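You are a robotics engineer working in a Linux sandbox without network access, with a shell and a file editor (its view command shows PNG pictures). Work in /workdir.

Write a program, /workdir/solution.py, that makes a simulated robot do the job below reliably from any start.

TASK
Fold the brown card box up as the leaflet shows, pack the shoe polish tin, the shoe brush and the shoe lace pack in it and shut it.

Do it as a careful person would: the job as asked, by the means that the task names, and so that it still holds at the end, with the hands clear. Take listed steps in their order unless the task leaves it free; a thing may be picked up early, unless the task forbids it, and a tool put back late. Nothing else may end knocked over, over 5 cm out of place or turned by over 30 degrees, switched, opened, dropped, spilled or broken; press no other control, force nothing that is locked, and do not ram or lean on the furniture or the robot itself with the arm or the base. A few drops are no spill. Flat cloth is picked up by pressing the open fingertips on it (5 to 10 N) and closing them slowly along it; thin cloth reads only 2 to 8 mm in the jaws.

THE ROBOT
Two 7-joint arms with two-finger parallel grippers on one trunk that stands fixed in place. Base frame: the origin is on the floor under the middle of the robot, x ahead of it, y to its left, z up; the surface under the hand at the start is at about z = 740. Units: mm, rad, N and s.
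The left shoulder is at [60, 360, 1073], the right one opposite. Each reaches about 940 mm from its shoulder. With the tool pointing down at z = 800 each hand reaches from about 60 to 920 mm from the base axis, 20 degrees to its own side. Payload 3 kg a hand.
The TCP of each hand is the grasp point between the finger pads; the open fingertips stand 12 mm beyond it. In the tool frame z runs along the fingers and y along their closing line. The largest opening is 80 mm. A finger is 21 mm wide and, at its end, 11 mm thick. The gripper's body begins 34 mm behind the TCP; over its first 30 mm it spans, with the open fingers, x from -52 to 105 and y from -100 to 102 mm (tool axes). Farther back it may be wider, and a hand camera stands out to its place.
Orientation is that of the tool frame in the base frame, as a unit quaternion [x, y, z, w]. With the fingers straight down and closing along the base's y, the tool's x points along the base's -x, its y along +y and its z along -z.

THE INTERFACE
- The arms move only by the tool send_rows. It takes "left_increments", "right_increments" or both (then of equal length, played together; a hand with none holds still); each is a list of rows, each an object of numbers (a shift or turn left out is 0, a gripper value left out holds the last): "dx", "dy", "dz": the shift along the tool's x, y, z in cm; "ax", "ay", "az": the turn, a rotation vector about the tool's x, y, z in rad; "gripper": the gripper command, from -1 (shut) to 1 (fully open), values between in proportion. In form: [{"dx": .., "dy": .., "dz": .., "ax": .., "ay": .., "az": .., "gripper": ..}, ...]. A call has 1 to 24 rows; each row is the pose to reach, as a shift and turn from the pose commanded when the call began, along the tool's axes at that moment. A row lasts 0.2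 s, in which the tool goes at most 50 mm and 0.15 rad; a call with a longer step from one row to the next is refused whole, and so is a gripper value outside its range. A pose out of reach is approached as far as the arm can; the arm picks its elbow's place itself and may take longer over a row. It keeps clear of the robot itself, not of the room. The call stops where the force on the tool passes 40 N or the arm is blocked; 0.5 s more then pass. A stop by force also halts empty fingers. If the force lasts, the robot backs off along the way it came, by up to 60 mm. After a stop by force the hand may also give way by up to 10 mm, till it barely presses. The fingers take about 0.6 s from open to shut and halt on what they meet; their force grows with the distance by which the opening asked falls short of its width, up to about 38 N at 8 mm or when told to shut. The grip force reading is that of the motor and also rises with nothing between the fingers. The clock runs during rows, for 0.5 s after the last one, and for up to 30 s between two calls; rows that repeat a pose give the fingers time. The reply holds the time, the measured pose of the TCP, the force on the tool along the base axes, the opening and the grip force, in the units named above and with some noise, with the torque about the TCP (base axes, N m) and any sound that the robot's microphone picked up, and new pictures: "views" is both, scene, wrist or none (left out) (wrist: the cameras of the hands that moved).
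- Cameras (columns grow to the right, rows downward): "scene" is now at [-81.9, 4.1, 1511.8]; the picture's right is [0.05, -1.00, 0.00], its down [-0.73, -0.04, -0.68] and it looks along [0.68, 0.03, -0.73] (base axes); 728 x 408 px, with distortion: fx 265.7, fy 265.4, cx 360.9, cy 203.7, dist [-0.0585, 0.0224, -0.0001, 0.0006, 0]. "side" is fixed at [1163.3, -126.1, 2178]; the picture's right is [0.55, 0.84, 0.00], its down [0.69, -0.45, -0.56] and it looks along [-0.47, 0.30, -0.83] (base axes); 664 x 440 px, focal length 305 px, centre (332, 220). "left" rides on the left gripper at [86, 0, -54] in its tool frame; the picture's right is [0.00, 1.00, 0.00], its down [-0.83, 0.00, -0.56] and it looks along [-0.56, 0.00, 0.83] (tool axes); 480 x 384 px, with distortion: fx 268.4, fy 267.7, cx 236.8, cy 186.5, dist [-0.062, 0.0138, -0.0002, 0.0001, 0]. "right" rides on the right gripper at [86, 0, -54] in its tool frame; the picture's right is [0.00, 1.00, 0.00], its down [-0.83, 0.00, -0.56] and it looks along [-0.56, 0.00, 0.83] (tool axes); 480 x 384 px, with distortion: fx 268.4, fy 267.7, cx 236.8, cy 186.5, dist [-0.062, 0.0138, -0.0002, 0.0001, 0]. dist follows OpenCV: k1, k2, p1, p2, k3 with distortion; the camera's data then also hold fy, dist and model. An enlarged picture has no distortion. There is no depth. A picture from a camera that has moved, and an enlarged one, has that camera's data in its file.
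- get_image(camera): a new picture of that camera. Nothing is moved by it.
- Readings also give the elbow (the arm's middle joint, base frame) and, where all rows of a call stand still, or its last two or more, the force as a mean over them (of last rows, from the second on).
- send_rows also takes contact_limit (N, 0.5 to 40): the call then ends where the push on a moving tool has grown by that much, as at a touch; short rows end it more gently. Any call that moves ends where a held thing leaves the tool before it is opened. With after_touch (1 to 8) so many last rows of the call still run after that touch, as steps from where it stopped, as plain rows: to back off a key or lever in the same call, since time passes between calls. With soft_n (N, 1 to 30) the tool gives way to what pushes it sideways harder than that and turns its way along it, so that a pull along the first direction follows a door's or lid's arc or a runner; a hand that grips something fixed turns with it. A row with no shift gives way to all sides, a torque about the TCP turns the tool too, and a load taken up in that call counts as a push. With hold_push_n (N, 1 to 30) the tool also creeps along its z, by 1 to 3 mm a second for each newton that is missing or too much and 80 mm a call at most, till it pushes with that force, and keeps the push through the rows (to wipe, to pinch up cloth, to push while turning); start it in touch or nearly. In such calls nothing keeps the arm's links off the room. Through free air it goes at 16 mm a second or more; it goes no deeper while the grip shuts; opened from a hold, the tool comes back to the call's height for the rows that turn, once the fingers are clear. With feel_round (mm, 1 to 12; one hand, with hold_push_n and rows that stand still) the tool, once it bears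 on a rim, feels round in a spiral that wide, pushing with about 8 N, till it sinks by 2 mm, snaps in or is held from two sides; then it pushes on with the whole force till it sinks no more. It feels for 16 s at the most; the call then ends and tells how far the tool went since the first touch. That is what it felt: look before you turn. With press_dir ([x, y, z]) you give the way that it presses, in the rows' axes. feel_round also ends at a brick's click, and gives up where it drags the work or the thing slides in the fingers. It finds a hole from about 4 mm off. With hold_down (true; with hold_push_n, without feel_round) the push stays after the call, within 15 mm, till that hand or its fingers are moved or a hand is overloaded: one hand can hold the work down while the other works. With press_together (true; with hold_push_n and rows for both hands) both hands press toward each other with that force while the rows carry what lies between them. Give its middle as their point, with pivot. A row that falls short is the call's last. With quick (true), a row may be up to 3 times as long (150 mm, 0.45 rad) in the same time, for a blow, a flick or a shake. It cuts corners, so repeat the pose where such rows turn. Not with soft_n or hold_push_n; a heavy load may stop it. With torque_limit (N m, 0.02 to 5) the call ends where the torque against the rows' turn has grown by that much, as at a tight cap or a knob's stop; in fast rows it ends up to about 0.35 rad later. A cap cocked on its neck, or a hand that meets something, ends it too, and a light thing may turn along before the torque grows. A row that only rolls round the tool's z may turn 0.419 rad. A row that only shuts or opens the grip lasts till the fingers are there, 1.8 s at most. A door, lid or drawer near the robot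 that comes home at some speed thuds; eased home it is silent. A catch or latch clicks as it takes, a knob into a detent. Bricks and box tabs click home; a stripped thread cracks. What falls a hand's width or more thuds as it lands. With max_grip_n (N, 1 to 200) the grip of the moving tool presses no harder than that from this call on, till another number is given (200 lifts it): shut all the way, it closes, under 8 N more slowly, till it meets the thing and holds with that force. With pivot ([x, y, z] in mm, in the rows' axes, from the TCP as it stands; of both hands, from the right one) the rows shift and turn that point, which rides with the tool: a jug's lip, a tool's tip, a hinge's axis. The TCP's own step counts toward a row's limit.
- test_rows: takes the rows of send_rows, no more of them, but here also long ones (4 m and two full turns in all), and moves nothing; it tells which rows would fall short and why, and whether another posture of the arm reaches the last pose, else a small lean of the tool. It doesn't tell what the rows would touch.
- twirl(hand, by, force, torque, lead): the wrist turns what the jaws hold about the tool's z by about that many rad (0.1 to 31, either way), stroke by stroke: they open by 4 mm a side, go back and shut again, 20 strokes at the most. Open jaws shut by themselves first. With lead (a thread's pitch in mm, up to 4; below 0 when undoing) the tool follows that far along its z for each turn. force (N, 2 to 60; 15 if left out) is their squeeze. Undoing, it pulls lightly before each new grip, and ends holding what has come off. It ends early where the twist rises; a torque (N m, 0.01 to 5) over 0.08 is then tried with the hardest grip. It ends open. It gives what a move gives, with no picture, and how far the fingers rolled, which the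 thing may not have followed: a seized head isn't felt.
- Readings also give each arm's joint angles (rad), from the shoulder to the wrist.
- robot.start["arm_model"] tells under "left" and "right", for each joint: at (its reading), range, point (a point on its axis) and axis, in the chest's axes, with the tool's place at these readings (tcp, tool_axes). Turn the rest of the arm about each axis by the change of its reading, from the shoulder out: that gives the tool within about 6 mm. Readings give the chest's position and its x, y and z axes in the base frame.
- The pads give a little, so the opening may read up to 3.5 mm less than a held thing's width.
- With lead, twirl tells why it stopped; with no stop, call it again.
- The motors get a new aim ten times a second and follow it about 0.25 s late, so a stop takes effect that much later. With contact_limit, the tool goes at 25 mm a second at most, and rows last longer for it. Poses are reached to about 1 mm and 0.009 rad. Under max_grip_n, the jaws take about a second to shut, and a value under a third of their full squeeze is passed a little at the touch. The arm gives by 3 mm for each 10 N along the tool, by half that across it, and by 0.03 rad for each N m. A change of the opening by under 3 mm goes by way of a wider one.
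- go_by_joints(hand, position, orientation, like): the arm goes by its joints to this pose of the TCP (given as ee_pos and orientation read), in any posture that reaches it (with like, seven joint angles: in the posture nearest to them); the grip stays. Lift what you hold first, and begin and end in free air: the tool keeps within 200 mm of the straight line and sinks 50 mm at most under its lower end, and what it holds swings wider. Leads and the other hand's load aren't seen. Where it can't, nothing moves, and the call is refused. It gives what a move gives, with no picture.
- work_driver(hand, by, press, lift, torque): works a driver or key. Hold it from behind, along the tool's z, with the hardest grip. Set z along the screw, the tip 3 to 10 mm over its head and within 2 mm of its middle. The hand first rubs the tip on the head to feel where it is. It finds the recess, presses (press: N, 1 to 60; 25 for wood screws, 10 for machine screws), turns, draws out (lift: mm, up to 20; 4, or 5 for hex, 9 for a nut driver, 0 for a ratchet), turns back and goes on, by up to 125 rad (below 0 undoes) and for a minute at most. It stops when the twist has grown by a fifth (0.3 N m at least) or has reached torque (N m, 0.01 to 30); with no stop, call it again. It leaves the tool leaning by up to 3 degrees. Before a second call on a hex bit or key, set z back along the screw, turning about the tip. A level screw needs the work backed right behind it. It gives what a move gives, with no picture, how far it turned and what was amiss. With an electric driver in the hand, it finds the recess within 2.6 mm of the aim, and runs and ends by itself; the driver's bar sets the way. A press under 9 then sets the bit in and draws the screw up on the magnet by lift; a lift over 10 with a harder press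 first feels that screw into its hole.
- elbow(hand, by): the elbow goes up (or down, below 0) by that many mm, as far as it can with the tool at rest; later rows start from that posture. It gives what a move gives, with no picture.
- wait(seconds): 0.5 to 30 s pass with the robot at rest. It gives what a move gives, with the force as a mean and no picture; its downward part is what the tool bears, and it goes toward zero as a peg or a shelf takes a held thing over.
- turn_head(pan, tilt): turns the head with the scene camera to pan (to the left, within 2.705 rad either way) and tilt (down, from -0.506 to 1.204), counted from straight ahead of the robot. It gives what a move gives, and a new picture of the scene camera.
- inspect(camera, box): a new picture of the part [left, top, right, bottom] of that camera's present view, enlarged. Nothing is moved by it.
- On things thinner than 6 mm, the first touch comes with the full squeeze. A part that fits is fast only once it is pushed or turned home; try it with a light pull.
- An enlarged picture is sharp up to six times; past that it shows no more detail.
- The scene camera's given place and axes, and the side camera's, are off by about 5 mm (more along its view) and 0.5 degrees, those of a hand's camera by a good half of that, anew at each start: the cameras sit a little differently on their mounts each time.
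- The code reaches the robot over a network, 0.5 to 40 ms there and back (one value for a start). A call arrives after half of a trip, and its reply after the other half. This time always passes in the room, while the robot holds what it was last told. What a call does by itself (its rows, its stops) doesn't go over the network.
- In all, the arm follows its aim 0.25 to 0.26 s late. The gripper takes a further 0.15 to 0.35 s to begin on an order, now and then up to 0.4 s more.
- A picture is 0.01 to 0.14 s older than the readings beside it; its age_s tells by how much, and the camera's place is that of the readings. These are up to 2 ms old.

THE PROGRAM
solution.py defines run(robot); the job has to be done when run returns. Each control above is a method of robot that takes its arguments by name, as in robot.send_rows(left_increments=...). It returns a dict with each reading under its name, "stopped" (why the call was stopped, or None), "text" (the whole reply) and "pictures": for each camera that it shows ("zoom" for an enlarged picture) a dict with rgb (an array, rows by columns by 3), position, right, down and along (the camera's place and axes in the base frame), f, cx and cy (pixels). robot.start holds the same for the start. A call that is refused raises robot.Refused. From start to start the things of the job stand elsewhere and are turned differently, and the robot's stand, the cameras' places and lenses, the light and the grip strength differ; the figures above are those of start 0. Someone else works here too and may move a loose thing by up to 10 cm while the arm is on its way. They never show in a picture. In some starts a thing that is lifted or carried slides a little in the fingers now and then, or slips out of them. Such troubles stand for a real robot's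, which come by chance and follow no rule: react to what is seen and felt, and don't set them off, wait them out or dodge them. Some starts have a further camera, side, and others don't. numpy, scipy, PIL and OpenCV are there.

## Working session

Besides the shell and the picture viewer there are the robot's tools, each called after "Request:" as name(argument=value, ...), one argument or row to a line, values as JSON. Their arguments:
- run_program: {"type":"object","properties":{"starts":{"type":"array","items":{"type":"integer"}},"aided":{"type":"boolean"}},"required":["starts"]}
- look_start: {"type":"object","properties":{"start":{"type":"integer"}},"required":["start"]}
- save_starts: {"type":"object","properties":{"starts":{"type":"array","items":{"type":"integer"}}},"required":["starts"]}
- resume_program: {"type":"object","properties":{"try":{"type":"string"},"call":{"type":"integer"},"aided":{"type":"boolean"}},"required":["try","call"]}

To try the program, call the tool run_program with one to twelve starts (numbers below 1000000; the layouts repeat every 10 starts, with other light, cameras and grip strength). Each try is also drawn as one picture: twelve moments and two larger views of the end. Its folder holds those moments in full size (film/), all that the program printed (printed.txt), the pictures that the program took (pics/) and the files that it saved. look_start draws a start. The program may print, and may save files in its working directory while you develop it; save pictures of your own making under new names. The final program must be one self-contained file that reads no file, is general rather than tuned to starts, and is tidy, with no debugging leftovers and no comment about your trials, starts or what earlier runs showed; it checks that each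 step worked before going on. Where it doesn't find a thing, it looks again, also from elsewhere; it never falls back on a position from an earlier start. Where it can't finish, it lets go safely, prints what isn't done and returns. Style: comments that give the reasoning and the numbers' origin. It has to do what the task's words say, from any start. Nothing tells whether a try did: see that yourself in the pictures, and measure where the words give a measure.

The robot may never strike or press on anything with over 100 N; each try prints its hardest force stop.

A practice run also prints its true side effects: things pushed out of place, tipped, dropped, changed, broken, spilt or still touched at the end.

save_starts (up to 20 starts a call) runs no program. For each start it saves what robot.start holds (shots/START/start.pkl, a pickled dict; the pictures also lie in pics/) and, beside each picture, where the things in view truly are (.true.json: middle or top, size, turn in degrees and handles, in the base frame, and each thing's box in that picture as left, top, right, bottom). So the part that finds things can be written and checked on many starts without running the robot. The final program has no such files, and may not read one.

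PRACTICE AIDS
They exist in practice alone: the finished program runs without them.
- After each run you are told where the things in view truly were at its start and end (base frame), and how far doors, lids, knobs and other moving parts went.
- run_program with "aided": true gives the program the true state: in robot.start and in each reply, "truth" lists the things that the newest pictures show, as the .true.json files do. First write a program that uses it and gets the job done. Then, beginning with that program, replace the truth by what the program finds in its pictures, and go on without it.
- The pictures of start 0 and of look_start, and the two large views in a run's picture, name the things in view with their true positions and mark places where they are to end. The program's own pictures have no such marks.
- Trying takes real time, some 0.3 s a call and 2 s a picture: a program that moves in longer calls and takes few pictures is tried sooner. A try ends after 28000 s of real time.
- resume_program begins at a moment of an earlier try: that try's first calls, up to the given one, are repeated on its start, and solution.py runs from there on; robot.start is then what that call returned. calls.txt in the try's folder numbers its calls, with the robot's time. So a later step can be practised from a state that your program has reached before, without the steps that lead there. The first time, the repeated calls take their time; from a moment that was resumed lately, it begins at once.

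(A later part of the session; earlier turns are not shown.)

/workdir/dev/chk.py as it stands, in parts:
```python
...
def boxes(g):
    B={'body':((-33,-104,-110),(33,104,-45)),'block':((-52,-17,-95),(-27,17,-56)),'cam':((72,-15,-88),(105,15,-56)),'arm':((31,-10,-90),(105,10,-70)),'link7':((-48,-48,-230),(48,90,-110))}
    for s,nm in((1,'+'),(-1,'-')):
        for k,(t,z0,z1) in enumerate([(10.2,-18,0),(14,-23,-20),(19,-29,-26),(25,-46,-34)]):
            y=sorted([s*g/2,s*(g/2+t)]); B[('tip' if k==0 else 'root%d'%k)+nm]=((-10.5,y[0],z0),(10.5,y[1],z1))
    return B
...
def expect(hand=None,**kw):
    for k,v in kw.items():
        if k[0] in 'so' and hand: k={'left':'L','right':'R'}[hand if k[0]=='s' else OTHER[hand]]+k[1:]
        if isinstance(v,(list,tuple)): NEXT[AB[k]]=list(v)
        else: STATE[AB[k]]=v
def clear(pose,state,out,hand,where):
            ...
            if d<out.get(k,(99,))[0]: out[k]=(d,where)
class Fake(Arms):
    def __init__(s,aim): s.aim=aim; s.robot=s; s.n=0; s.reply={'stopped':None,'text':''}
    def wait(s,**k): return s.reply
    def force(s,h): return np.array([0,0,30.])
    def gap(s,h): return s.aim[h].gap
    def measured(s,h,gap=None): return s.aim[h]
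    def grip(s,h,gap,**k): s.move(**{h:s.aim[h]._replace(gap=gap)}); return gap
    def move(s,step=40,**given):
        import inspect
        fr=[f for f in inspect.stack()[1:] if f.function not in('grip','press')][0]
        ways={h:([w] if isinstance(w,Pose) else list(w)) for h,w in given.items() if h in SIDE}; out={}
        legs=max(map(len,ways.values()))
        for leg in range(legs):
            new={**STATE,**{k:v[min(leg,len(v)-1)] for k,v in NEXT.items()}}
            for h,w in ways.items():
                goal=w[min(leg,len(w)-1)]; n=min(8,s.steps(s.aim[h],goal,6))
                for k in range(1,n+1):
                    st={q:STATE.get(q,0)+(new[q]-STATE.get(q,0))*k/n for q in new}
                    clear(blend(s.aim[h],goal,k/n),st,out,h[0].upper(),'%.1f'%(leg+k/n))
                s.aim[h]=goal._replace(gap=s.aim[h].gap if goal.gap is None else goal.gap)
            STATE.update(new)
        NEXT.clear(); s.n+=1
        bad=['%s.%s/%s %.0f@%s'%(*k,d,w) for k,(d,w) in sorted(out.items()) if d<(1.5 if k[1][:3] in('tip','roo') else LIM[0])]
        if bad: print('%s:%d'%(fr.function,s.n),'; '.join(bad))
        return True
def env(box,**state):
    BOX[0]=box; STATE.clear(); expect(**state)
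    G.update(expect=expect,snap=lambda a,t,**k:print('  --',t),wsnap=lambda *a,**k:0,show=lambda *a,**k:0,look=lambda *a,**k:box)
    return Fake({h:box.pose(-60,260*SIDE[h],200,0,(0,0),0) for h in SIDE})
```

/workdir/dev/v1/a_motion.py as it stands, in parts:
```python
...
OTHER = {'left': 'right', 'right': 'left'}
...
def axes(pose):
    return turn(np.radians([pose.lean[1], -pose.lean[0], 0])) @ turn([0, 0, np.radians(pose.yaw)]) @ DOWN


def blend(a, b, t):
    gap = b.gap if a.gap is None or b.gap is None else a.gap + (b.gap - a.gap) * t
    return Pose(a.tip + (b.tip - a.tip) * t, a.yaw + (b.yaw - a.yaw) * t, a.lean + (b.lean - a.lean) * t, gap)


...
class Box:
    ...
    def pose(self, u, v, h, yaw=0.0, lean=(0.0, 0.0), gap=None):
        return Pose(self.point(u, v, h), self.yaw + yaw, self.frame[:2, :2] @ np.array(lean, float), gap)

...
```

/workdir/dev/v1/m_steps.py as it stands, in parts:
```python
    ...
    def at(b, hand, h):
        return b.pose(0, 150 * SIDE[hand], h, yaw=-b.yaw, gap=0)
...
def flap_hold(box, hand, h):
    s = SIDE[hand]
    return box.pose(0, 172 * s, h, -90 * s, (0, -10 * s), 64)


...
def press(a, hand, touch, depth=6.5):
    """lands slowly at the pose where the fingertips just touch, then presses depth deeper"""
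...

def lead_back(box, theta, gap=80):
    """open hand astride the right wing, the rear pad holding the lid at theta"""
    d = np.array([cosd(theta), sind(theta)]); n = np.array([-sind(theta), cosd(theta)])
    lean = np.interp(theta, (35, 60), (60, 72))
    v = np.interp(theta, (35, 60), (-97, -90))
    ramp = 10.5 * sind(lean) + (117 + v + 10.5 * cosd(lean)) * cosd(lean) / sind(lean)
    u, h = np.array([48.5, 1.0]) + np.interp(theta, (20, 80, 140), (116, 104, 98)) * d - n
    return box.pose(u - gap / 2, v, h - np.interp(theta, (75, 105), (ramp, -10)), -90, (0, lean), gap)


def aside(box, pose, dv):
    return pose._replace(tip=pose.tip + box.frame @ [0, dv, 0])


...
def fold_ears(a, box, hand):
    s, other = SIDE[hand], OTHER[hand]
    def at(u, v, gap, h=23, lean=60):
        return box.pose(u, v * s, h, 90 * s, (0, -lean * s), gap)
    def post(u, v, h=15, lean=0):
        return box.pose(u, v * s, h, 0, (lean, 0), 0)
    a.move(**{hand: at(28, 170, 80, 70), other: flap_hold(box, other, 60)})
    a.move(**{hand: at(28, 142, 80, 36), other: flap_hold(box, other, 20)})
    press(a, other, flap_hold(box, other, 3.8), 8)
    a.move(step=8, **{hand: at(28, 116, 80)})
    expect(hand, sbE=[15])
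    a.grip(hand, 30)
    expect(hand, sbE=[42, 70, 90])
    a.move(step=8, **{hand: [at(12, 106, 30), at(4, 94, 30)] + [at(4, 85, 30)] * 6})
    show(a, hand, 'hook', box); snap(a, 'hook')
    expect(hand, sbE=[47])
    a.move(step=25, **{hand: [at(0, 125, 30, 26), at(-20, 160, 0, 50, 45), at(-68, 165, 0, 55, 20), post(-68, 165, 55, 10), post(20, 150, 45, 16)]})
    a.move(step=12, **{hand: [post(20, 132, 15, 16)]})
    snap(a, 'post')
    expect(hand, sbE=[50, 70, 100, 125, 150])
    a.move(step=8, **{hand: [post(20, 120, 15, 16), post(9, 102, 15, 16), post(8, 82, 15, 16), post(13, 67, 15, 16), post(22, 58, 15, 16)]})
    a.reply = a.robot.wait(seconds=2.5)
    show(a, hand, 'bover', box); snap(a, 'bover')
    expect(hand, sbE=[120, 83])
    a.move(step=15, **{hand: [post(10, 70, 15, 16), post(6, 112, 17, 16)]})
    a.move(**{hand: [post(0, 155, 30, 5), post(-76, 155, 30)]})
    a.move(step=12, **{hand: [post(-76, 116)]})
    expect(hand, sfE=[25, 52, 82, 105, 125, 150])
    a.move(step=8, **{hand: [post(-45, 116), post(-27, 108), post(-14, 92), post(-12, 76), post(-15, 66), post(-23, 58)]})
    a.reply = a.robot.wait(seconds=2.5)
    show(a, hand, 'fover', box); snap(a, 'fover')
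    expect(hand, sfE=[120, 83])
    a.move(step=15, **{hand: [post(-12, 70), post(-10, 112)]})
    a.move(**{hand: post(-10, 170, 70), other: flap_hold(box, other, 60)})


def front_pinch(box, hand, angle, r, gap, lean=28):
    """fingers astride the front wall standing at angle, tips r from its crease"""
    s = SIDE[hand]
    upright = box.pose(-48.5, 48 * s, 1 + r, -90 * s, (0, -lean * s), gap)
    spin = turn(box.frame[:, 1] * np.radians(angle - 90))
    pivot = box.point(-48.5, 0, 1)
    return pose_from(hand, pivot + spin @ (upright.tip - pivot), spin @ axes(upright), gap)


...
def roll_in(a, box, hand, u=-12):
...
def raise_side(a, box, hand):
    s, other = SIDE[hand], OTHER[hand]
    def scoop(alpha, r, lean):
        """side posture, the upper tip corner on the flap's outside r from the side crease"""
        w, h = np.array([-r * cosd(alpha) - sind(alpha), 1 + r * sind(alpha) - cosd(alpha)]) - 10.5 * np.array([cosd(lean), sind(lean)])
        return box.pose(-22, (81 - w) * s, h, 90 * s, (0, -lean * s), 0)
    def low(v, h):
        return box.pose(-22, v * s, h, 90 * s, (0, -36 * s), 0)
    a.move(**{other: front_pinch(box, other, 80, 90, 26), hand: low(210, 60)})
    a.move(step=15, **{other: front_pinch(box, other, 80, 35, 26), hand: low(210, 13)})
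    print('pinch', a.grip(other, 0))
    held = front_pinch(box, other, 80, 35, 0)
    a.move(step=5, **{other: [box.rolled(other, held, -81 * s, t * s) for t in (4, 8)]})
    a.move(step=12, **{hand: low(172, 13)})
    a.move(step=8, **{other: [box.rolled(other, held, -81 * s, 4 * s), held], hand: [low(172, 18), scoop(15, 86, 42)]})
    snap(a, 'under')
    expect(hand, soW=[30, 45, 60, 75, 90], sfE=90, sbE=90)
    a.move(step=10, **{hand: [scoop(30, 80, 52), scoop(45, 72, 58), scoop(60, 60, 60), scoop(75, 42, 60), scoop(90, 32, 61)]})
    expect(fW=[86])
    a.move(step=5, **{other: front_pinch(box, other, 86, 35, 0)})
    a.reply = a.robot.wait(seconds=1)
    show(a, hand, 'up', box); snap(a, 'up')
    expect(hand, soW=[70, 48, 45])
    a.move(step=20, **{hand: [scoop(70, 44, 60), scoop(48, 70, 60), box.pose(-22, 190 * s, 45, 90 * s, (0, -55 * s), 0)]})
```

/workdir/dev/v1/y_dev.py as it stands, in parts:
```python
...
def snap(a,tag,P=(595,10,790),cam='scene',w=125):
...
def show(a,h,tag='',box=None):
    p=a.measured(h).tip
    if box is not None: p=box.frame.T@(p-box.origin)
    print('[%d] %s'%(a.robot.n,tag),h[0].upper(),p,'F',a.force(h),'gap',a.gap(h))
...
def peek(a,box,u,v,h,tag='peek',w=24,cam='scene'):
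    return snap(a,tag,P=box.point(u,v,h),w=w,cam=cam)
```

```bash
cd /workdir
python3 - <<'E'
s=open('/workdir/dev/v1/m_steps.py').read()
a=s.index("    a.move(**{hand: at(28, 170, 80, 70)"); b=s.index("def front_pinch")
s=s[:a]+'''    a.move(**{hand: at(28, 170, 80, 70), other: flap_hold(box, other, 60)})
    a.move(**{hand: at(28, 145, 80, 32), other: flap_hold(box, other, 20)})
    press(a, other, flap_hold(box, other, 3.8), 8)
    a.move(step=8, **{hand: at(28, 120, 80)})
    expect(hand, sbE=[15])
    a.grip(hand, 30)
    expect(hand, sbE=[42, 70, 90])
    a.move(step=8, **{hand: [at(12, 108, 30), at(4, 96, 30, 16, 52)] + [at(4, 86, 30, 23, 60)] * 5})
    expect(hand, sbE=[47])
    a.move(step=25, **{hand: [at(0, 125, 30, 26, 56), at(0, 150, 30, 30), at(-76, 150, 0, 30)]})
    expect(hand, sfE=[0, 25, 50, 72])
    a.move(step=8, **{hand: [at(-76, 120, 0), at(-48, 118, 0), at(-33, 108, 0), at(-25, 96, 0, 14, 48)] + [at(-25, 96, 0, 14, 48)] * 3})
    show(a, hand, 'hook', box); snap(a, 'hook')
    expect(hand, sfE=[36])
    a.move(step=25, **{hand: [at(-42, 128, 0, 18), at(-68, 165, 0, 55, 20), post(-68, 165, 55, 10), post(20, 155, 45, 16)]})
    a.move(step=12, **{hand: [post(20, 132, 15, 16)]})
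    expect(hand, sbE=[50, 70, 100, 125, 150])
    a.move(step=8, **{hand: [post(20, 120, 15, 16), post(9, 102, 15, 16), post(8, 82, 15, 16), post(13, 66, 15, 16), post(23, 56, 15, 16)]})
    a.reply = a.robot.wait(seconds=2.5)
    show(a, hand, 'bover', box); snap(a, 'bover')
    expect(hand, sbE=[120, 83])
    a.move(step=15, **{hand: [post(10, 70, 15, 16), post(6, 112, 17, 16)]})
    a.move(step=20, **{hand: [post(0, 148, 20), post(-32, 148)]})
    expect(hand, sfE=[36, 52, 82, 105, 125, 150])
    a.move(step=8, **{hand: [post(-36, 126), post(-25, 112), post(-14, 94), post(-12, 76), post(-15, 66), post(-24, 56)]})
    a.reply = a.robot.wait(seconds=2.5)
    show(a, hand, 'fover', box); snap(a, 'fover')
    expect(hand, sfE=[120, 83])
    a.move(step=15, **{hand: [post(-12, 70), post(-10, 112)]})
    a.move(**{hand: post(-10, 170, 70), other: flap_hold(box, other, 60)})


'''+s[b:]
s=s.replace("def at(u, v, gap, h=23, lean=60):","def at(u, v, gap, h=12, lean=42):")
s=s.replace("def lead_back(box, theta, gap=80):","def lead_back(box, theta, gap=80, s=-1):")
s=s.replace("return box.pose(u - gap / 2, v, h - np.interp(theta, (75, 105), (ramp, -10)), -90, (0, lean), gap)","return box.pose(u - gap / 2, -v * s, h - np.interp(theta, (75, 105), (ramp, -10)), 90 * s, (0, -lean * s), gap)")
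s=s.replace("""    a.move(**{other: front_pinch(box, other, 80, 90, 26), hand: low(210, 60)})
    a.move(step=15, **{other: front_pinch(box, other, 80, 35, 26), hand: low(210, 13)})
    print('pinch', a.grip(other, 0))
""","""    behind = lead_back(box, 64, 80, s)
    a.move(**{other: front_pinch(box, other, 76, 90, 36), hand: [box.pose(-68, 190 * s, 70, 0, (0, 0), 80), box.pose(-68, 190 * s, 70, 90 * s, (0, -40 * s), 80), aside(box, behind, 70 * s)]})
    a.move(step=15, **{other: front_pinch(box, other, 76, 35, 36), hand: behind})
    print('pinch', a.grip(other, 0))
    peek(a, box, 55, -30, 30)
    expect(bW=[80, 91, 91, 91, 80], fW=[80])
    a.move(step=10, **{other: front_pinch(box, other, 80, 35, 0), hand: [lead_back(box, t, 80, s) for t in (80, 97, 97, 97, 72)]})
    a.move(**{hand: [aside(box, a.aim[hand], 70 * s), low(210, 60)]})
    peek(a, box, 55, -30, 30)
    a.move(step=15, **{hand: low(210, 13)})
""")
s=s.replace("    show(a, hand, 'up', box); snap(a, 'up')","    show(a, hand, 'up', box); snap(a, 'up'); peek(a, box, 55, -30, 30)")
open('/workdir/dev/v1/m_steps.py','w').write(s)
s=open('/workdir/dev/chk.py').read()
s=s.replace("                    clear(blend(s.aim[h],goal,k/n),st,out,h[0].upper(),'%.1f'%(leg+k/n))\n","                    clear(blend(s.aim[h],goal,k/n),st,out,h[0].upper(),'%.1f'%(leg+k/n))\n                    o=OTHER[h]; og=ways[o][min(leg,len(ways[o])-1)] if o in ways else old[o]\n                    hands(blend(old[h],goal,k/n),blend(old[o],og,k/n),out,'%.1f'%(leg+k/n))\n")
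s=s.replace("            for h,w in ways.items():\n                goal","            old=dict(s.aim)\n            for h,w in ways.items():\n                goal")
s=s.replace("class Fake","""def hands(p,q,out,where):
    if np.linalg.norm(p.tip-q.tip)>330: return
    for an,(lo,hi) in boxes(p.gap or 0).items():
        if an[:3] in('tip','roo'): continue
        P=np.stack(np.meshgrid(*[np.linspace(l,h,max(2,int((h-l)/12))) for l,h in zip(lo,hi)]),-1).reshape(-1,3)
        Q=(P@axes(p).T+p.tip-q.tip)@axes(q)
        for bn,(l2,h2) in boxes(q.gap or 0).items():
            e=np.maximum(np.array(l2)-Q,Q-np.array(h2)); d=(np.linalg.norm(np.maximum(e,0),axis=1)+np.minimum(e.max(1),0)).min()-10
            k=('H','hand','hand-10')
            if d<out.get(k,(99,))[0]: out[k]=(d,where+an+'/'+bn)
class Fake""")
s=s.replace("wsnap=lambda *a,**k:0,","wsnap=lambda *a,**k:0,peek=lambda *a,**k:0,")
s=s.replace("if d<(1.5 if k[1][:3] in('tip','roo') else LIM[0])]","if d<(FING[0] if k[1][:3] in('tip','roo') else LIM[0])]").replace("LIM=[5]","LIM=[4]; FING=[1.5]")
open('/workdir/dev/chk.py','w').write(s)
E
cat > /tmp/c.py <<'E'
import sys; sys.path.insert(0,'/workdir/dev')
from chk import *
box=Box([590,10,740],0); a=env(box,fW=80,bW=80)
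a.aim['right']=aside(box,lead_back(box,75),-70); a.aim['left']=flap_hold(box,'left',20)
fold_ears(a,box,'right'); FING[0]=-99; fold_ears(a,box,'left'); raise_side(a,box,'right'); roll_in(a,box,'right')
E
python3 /tmp/c.py | grep -v "tip./table -6"
```

```text
fold_ears:6 R.tip+/RbE -1@1.0
fold_ears:7 R.body/Rw 3@3.0; R.tip+/RbE -3@1.0
fold_ears:9 R.tip+/RfE -2@4.0; R.tip-/RfE 1@4.0
  -- hook
fold_ears:10 R.tip+/RfE -0@0.1
fold_ears:12 R.body/RfE 3@3.0; R.cam/fW 4@5.0; R.root/RbE -2@1.5; R.tip+/RbE -3@2.0
  -- bover
fold_ears:13 R.body/RfE 3@2.0; R.root/RbE 0@1.1; R.tip+/RbE -1@0.5
fold_ears:15 R.root/RfE -2@2.5; R.tip+/RfE -5@4.0
  -- fover
fold_ears:16 R.root/RfE -2@0.5; R.tip+/RfE -2@1.0
fold_ears:17 L.tip+/LiW 0@0.1; L.tip-/LiW 0@0.1
fold_ears:24 L.body/Lw 3@3.0
  -- hook
fold_ears:29 L.body/LfE 3@3.0; L.cam/fW 4@5.0
  -- bover
fold_ears:30 L.body/LfE 3@2.0
  -- fover
pinch 0
raise_side:38 L.body/Lw 3@2.0
  -- under
raise_side:44 R.body/RiW 3@2.8
  -- up
raise_side:46 R.body/RiW 2@1.7
  -- t0
  -- t90
roll_in:51 H.hand/hand-10 -13@2.0body/block
  -- t130
roll_in:52 H.hand/hand-10 -11@1.0body/block
roll_in:53 H.hand/hand-10 -11@1.0body/block
roll_in:54 H.hand/hand-10 -11@1.5body/block; R.body/RWt 3@2.0; R.body/RiW 3@2.0
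  -- t160
roll_in:55 H.hand/hand-10 -5@1.0body/block; R.body/RWt 3@1.0; R.body/RiW 3@1.0
roll_in:56 H.hand/hand-10 -5@1.0body/block; R.body/RWt 3@1.0; R.body/RiW 3@1.0
  -- shut
roll_in:57 H.hand/hand-10 -3@1.0body/block; R.body/RWt 0@1.0; R.body/RfE 2@1.0; R.body/RiW 0@1.0; R.body/RoW 1@1.0
  -- d
roll_in:58 H.hand/hand-10 -3@1.0body/block; R.body/RWt 0@1.0; R.body/RfE 2@1.0; R.body/RiW 0@1.0; R.body/RoW 1@1.0
  -- open
```

```bash
cd /workdir; wc -l dev/v1/*.py; ls; ls tries 2>/dev/null | tail
```

```text
  139 dev/v1/a_motion.py
   46 dev/v1/b_blank.py
  262 dev/v1/m_steps.py
   60 dev/v1/y_dev.py
    9 dev/v1/z_run.py
  516 total
__pycache__
dev
pics
runs
shots
solution.py
start0
```

```bash
cd /workdir; cat dev/v1/a_motion.py dev/v1/b_blank.py
```

```text
import numpy as np
import cv2
from collections import namedtuple
from scipy.spatial.transform import Rotation

SIDE = {'left': 1, 'right': -1}
OTHER = {'left': 'right', 'right': 'left'}
DOWN = np.diag([-1.0, 1.0, -1.0])
TIP = 12.0
CARD = 2.0

Pose = namedtuple('Pose', 'tip yaw lean gap')


class Failure(Exception):
    pass


def turn(vector):
    return Rotation.from_rotvec(np.asarray(vector, float)).as_matrix()


def sind(a):
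    return np.sin(np.radians(a))


def cosd(a):
    return np.cos(np.radians(a))


def axes(pose):
    return turn(np.radians([pose.lean[1], -pose.lean[0], 0])) @ turn([0, 0, np.radians(pose.yaw)]) @ DOWN


def blend(a, b, t):
    gap = b.gap if a.gap is None or b.gap is None else a.gap + (b.gap - a.gap) * t
    return Pose(a.tip + (b.tip - a.tip) * t, a.yaw + (b.yaw - a.yaw) * t, a.lean + (b.lean - a.lean) * t, gap)


def pose_from(hand, tip, frame, gap):
    z = frame[:, 2]
    slant = np.hypot(z[0], z[1])
    lean = np.degrees(np.arctan2(slant, -z[2])) * z[:2] / max(slant, 1e-9)
    flat = turn(np.radians([lean[1], -lean[0], 0])).T @ frame @ DOWN
    yaw = np.degrees(np.arctan2(flat[1, 0], flat[0, 0]))
    middle = -50.0 * SIDE[hand]
    return Pose(np.asarray(tip, float), (yaw - middle + 180) % 360 - 180 + middle, lean, gap)


class Arms:
    def __init__(self, robot):
        self.robot = robot
        self.reply = robot.start
        self.aim = {hand: self.measured(hand, self.gap(hand)) for hand in SIDE}

    def measured(self, hand, gap=None):
        frame = Rotation.from_quat(self.reply[hand + '_orientation']).as_matrix()
        return pose_from(hand, np.array(self.reply[hand + '_ee_pos']) + TIP * frame[:, 2], frame, gap)

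    def gap(self, hand):
        return float(self.reply[hand + '_finger_gap'])

    def force(self, hand):
        return np.array(self.reply.get(hand + '_mean force', self.reply[hand + '_contact_force']), float)

    def rows(self, hand, poses):
        frame = axes(self.aim[hand])
        origin = self.aim[hand].tip - TIP * frame[:, 2]
        rows = []
        for pose in poses:
            goal = axes(pose)
            shift = frame.T @ (pose.tip - TIP * goal[:, 2] - origin) / 10
            spin = Rotation.from_matrix(frame.T @ goal).as_rotvec()
            row = dict(zip(('dx', 'dy', 'dz', 'ax', 'ay', 'az'), map(float, np.r_[shift, spin])))
            if pose.gap is not None:
                row['gripper'] = float(np.clip(pose.gap / 40 - 1, -1, 1))
            rows.append(row)
        return rows

    def steps(self, a, b, step):
        spin = Rotation.from_matrix(axes(a).T @ axes(b)).magnitude()
        spin = max(spin, np.radians(np.hypot(abs(b.yaw - a.yaw), np.linalg.norm(b.lean - a.lean))))
        return int(max(1, np.ceil(np.linalg.norm(b.tip - a.tip) / step), np.ceil(spin / 0.135)))

    def move(self, step=40.0, **given):
        ways = {hand: given.pop(hand) for hand in SIDE if hand in given}
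        ways = {hand: [way] if isinstance(way, Pose) else list(way) for hand, way in ways.items()}
        legs = max(len(way) for way in ways.values())
        paths = {hand: [] for hand in ways}
        at = {hand: self.aim[hand] for hand in ways}
        for leg in range(legs):
            goal = {hand: way[min(leg, len(way) - 1)] for hand, way in ways.items()}
            count = max(self.steps(at[hand], goal[hand], step) for hand in ways)
            for hand in ways:
                paths[hand] += [blend(at[hand], goal[hand], (k + 1) / count) for k in range(count)]
            at = goal
        total = len(next(iter(paths.values())))
        for first in range(0, total, 24):
            part = {hand: path[first:first + 24] for hand, path in paths.items()}
            options = dict(given)
            if first + 24 < total:
                options.pop('views', None)
            self.reply = self.robot.send_rows(**{hand + '_increments': self.rows(hand, poses) for hand, poses in part.items()}, **options)
            if self.reply['stopped'] or 'out of reach' in self.reply['text']:
                for hand in SIDE if self.reply['stopped'] else part:
                    self.aim[hand] = self.measured(hand, self.aim[hand].gap)
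                return False
            for hand, poses in part.items():
                gap = self.aim[hand].gap if poses[-1].gap is None else poses[-1].gap
                self.aim[hand] = poses[-1]._replace(gap=gap)
        return True

    def grip(self, hand, gap, **options):
        pose = self.aim[hand]._replace(gap=gap)
        self.reply = self.robot.send_rows(**{hand + '_increments': self.rows(hand, [pose])}, **options)
        self.aim[hand] = pose
        return self.gap(hand)

    def raised(self, hand, by, gap=None):
        pose = self.aim[hand]
        return pose._replace(tip=pose.tip + [0, 0, by], gap=pose.gap if gap is None else gap)


class Box:
    def __init__(self, origin, yaw, angles=None):
        self.origin, self.yaw, self.angles = np.array(origin, float), float(yaw), angles or {}
        self.frame = turn([0, 0, np.radians(yaw)])

    def point(self, u, v, h=0.0):
        return self.origin + self.frame @ [u, v, h]

    def pose(self, u, v, h, yaw=0.0, lean=(0.0, 0.0), gap=None):
        return Pose(self.point(u, v, h), self.yaw + yaw, self.frame[:2, :2] @ np.array(lean, float), gap)

    def rolled(self, hand, pose, v, degrees):
        spin = turn(self.frame[:, 0] * np.radians(degrees))
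        pivot = self.point(0, v, 0)
        return pose_from(hand, pivot + spin @ (pose.tip - pivot), spin @ axes(pose), pose.gap)



def mirrored(half):
    return half + [(u, -v) for u, v in reversed(half)]


def strip(u0, u1, v0, v1):
    return [(u0, v0), (u1, v0), (u1, v1), (u0, v1)]


def blank_panels():
    """name: (parent, a point of its crease, the crease's axis, outline), all on the flat blank"""
    panels = {
        'base': (None, None, None, strip(-49, 49, -81, 81)),
        'front': ('base', (-48.5, 0), (0, 1), mirrored([(-48.5, 79), (-100.5, 79), (-100.5, 10.5), (-93, 7.4), (-90, 0.1)])),
        'back': ('base', (48.5, 0), (0, -1), strip(48.5, 101, -79, 79)),
        'lid': ('back', (101, 0), (0, -1), strip(101, 196, -73, 73)),
        'tuck': ('lid', (196, 0), (0, -1), mirrored([(196, 69), (226, 69), (236, 64), (240, 55)])),
    }
    ear = [(51, 79), (51, 119), (55, 123), (83.5, 123), (98, 98), (99.5, 79)]
    wing = [(103, 73), (107, 86), (117, 98), (129, 108), (144, 117), (176, 117), (191, 73)]
    for side, s in SIDE.items():
        def add(name, parent, v, outline):
            panels[side + ' ' + name] = (parent, (0, v * s), (s, 0), [(a, b * s) for a, b in outline])
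        add('front ear', 'front', 79, [(-u, v) for u, v in ear])
        add('back ear', 'back', 79, ear)
        add('outer', 'base', 81, strip(-49.5, 49.5, 81, 133))
        add('top', side + ' outer', 133, strip(-47, 47, 133, 138))
        add('inner', side + ' top', 138, [(-46, 138), (46, 138), (43, 188.5), (8.5, 188.5), (8.5, 190), (-8.5, 190), (-8.5, 188.5), (-43, 188.5)])
        add('wing', 'lid', 73, wing)
    return panels


PANELS = blank_panels()


def folded(angles):
    """name: (turn, shift) that takes each panel's middle plane from the flat blank to its folded place"""
    placed = {'base': (np.eye(3), np.array([0, 0, CARD / 2]))}
    for name, (parent, point, axis, _) in PANELS.items():
        if parent:
            spin, shift = placed[parent]
            fold = turn(np.radians(angles.get(name, 0.0)) * np.array([*axis, 0.0]))
            point = np.array([*point, 0.0])
            placed[name] = (spin @ fold, shift + spin @ (point - fold @ point))
    return placed
```

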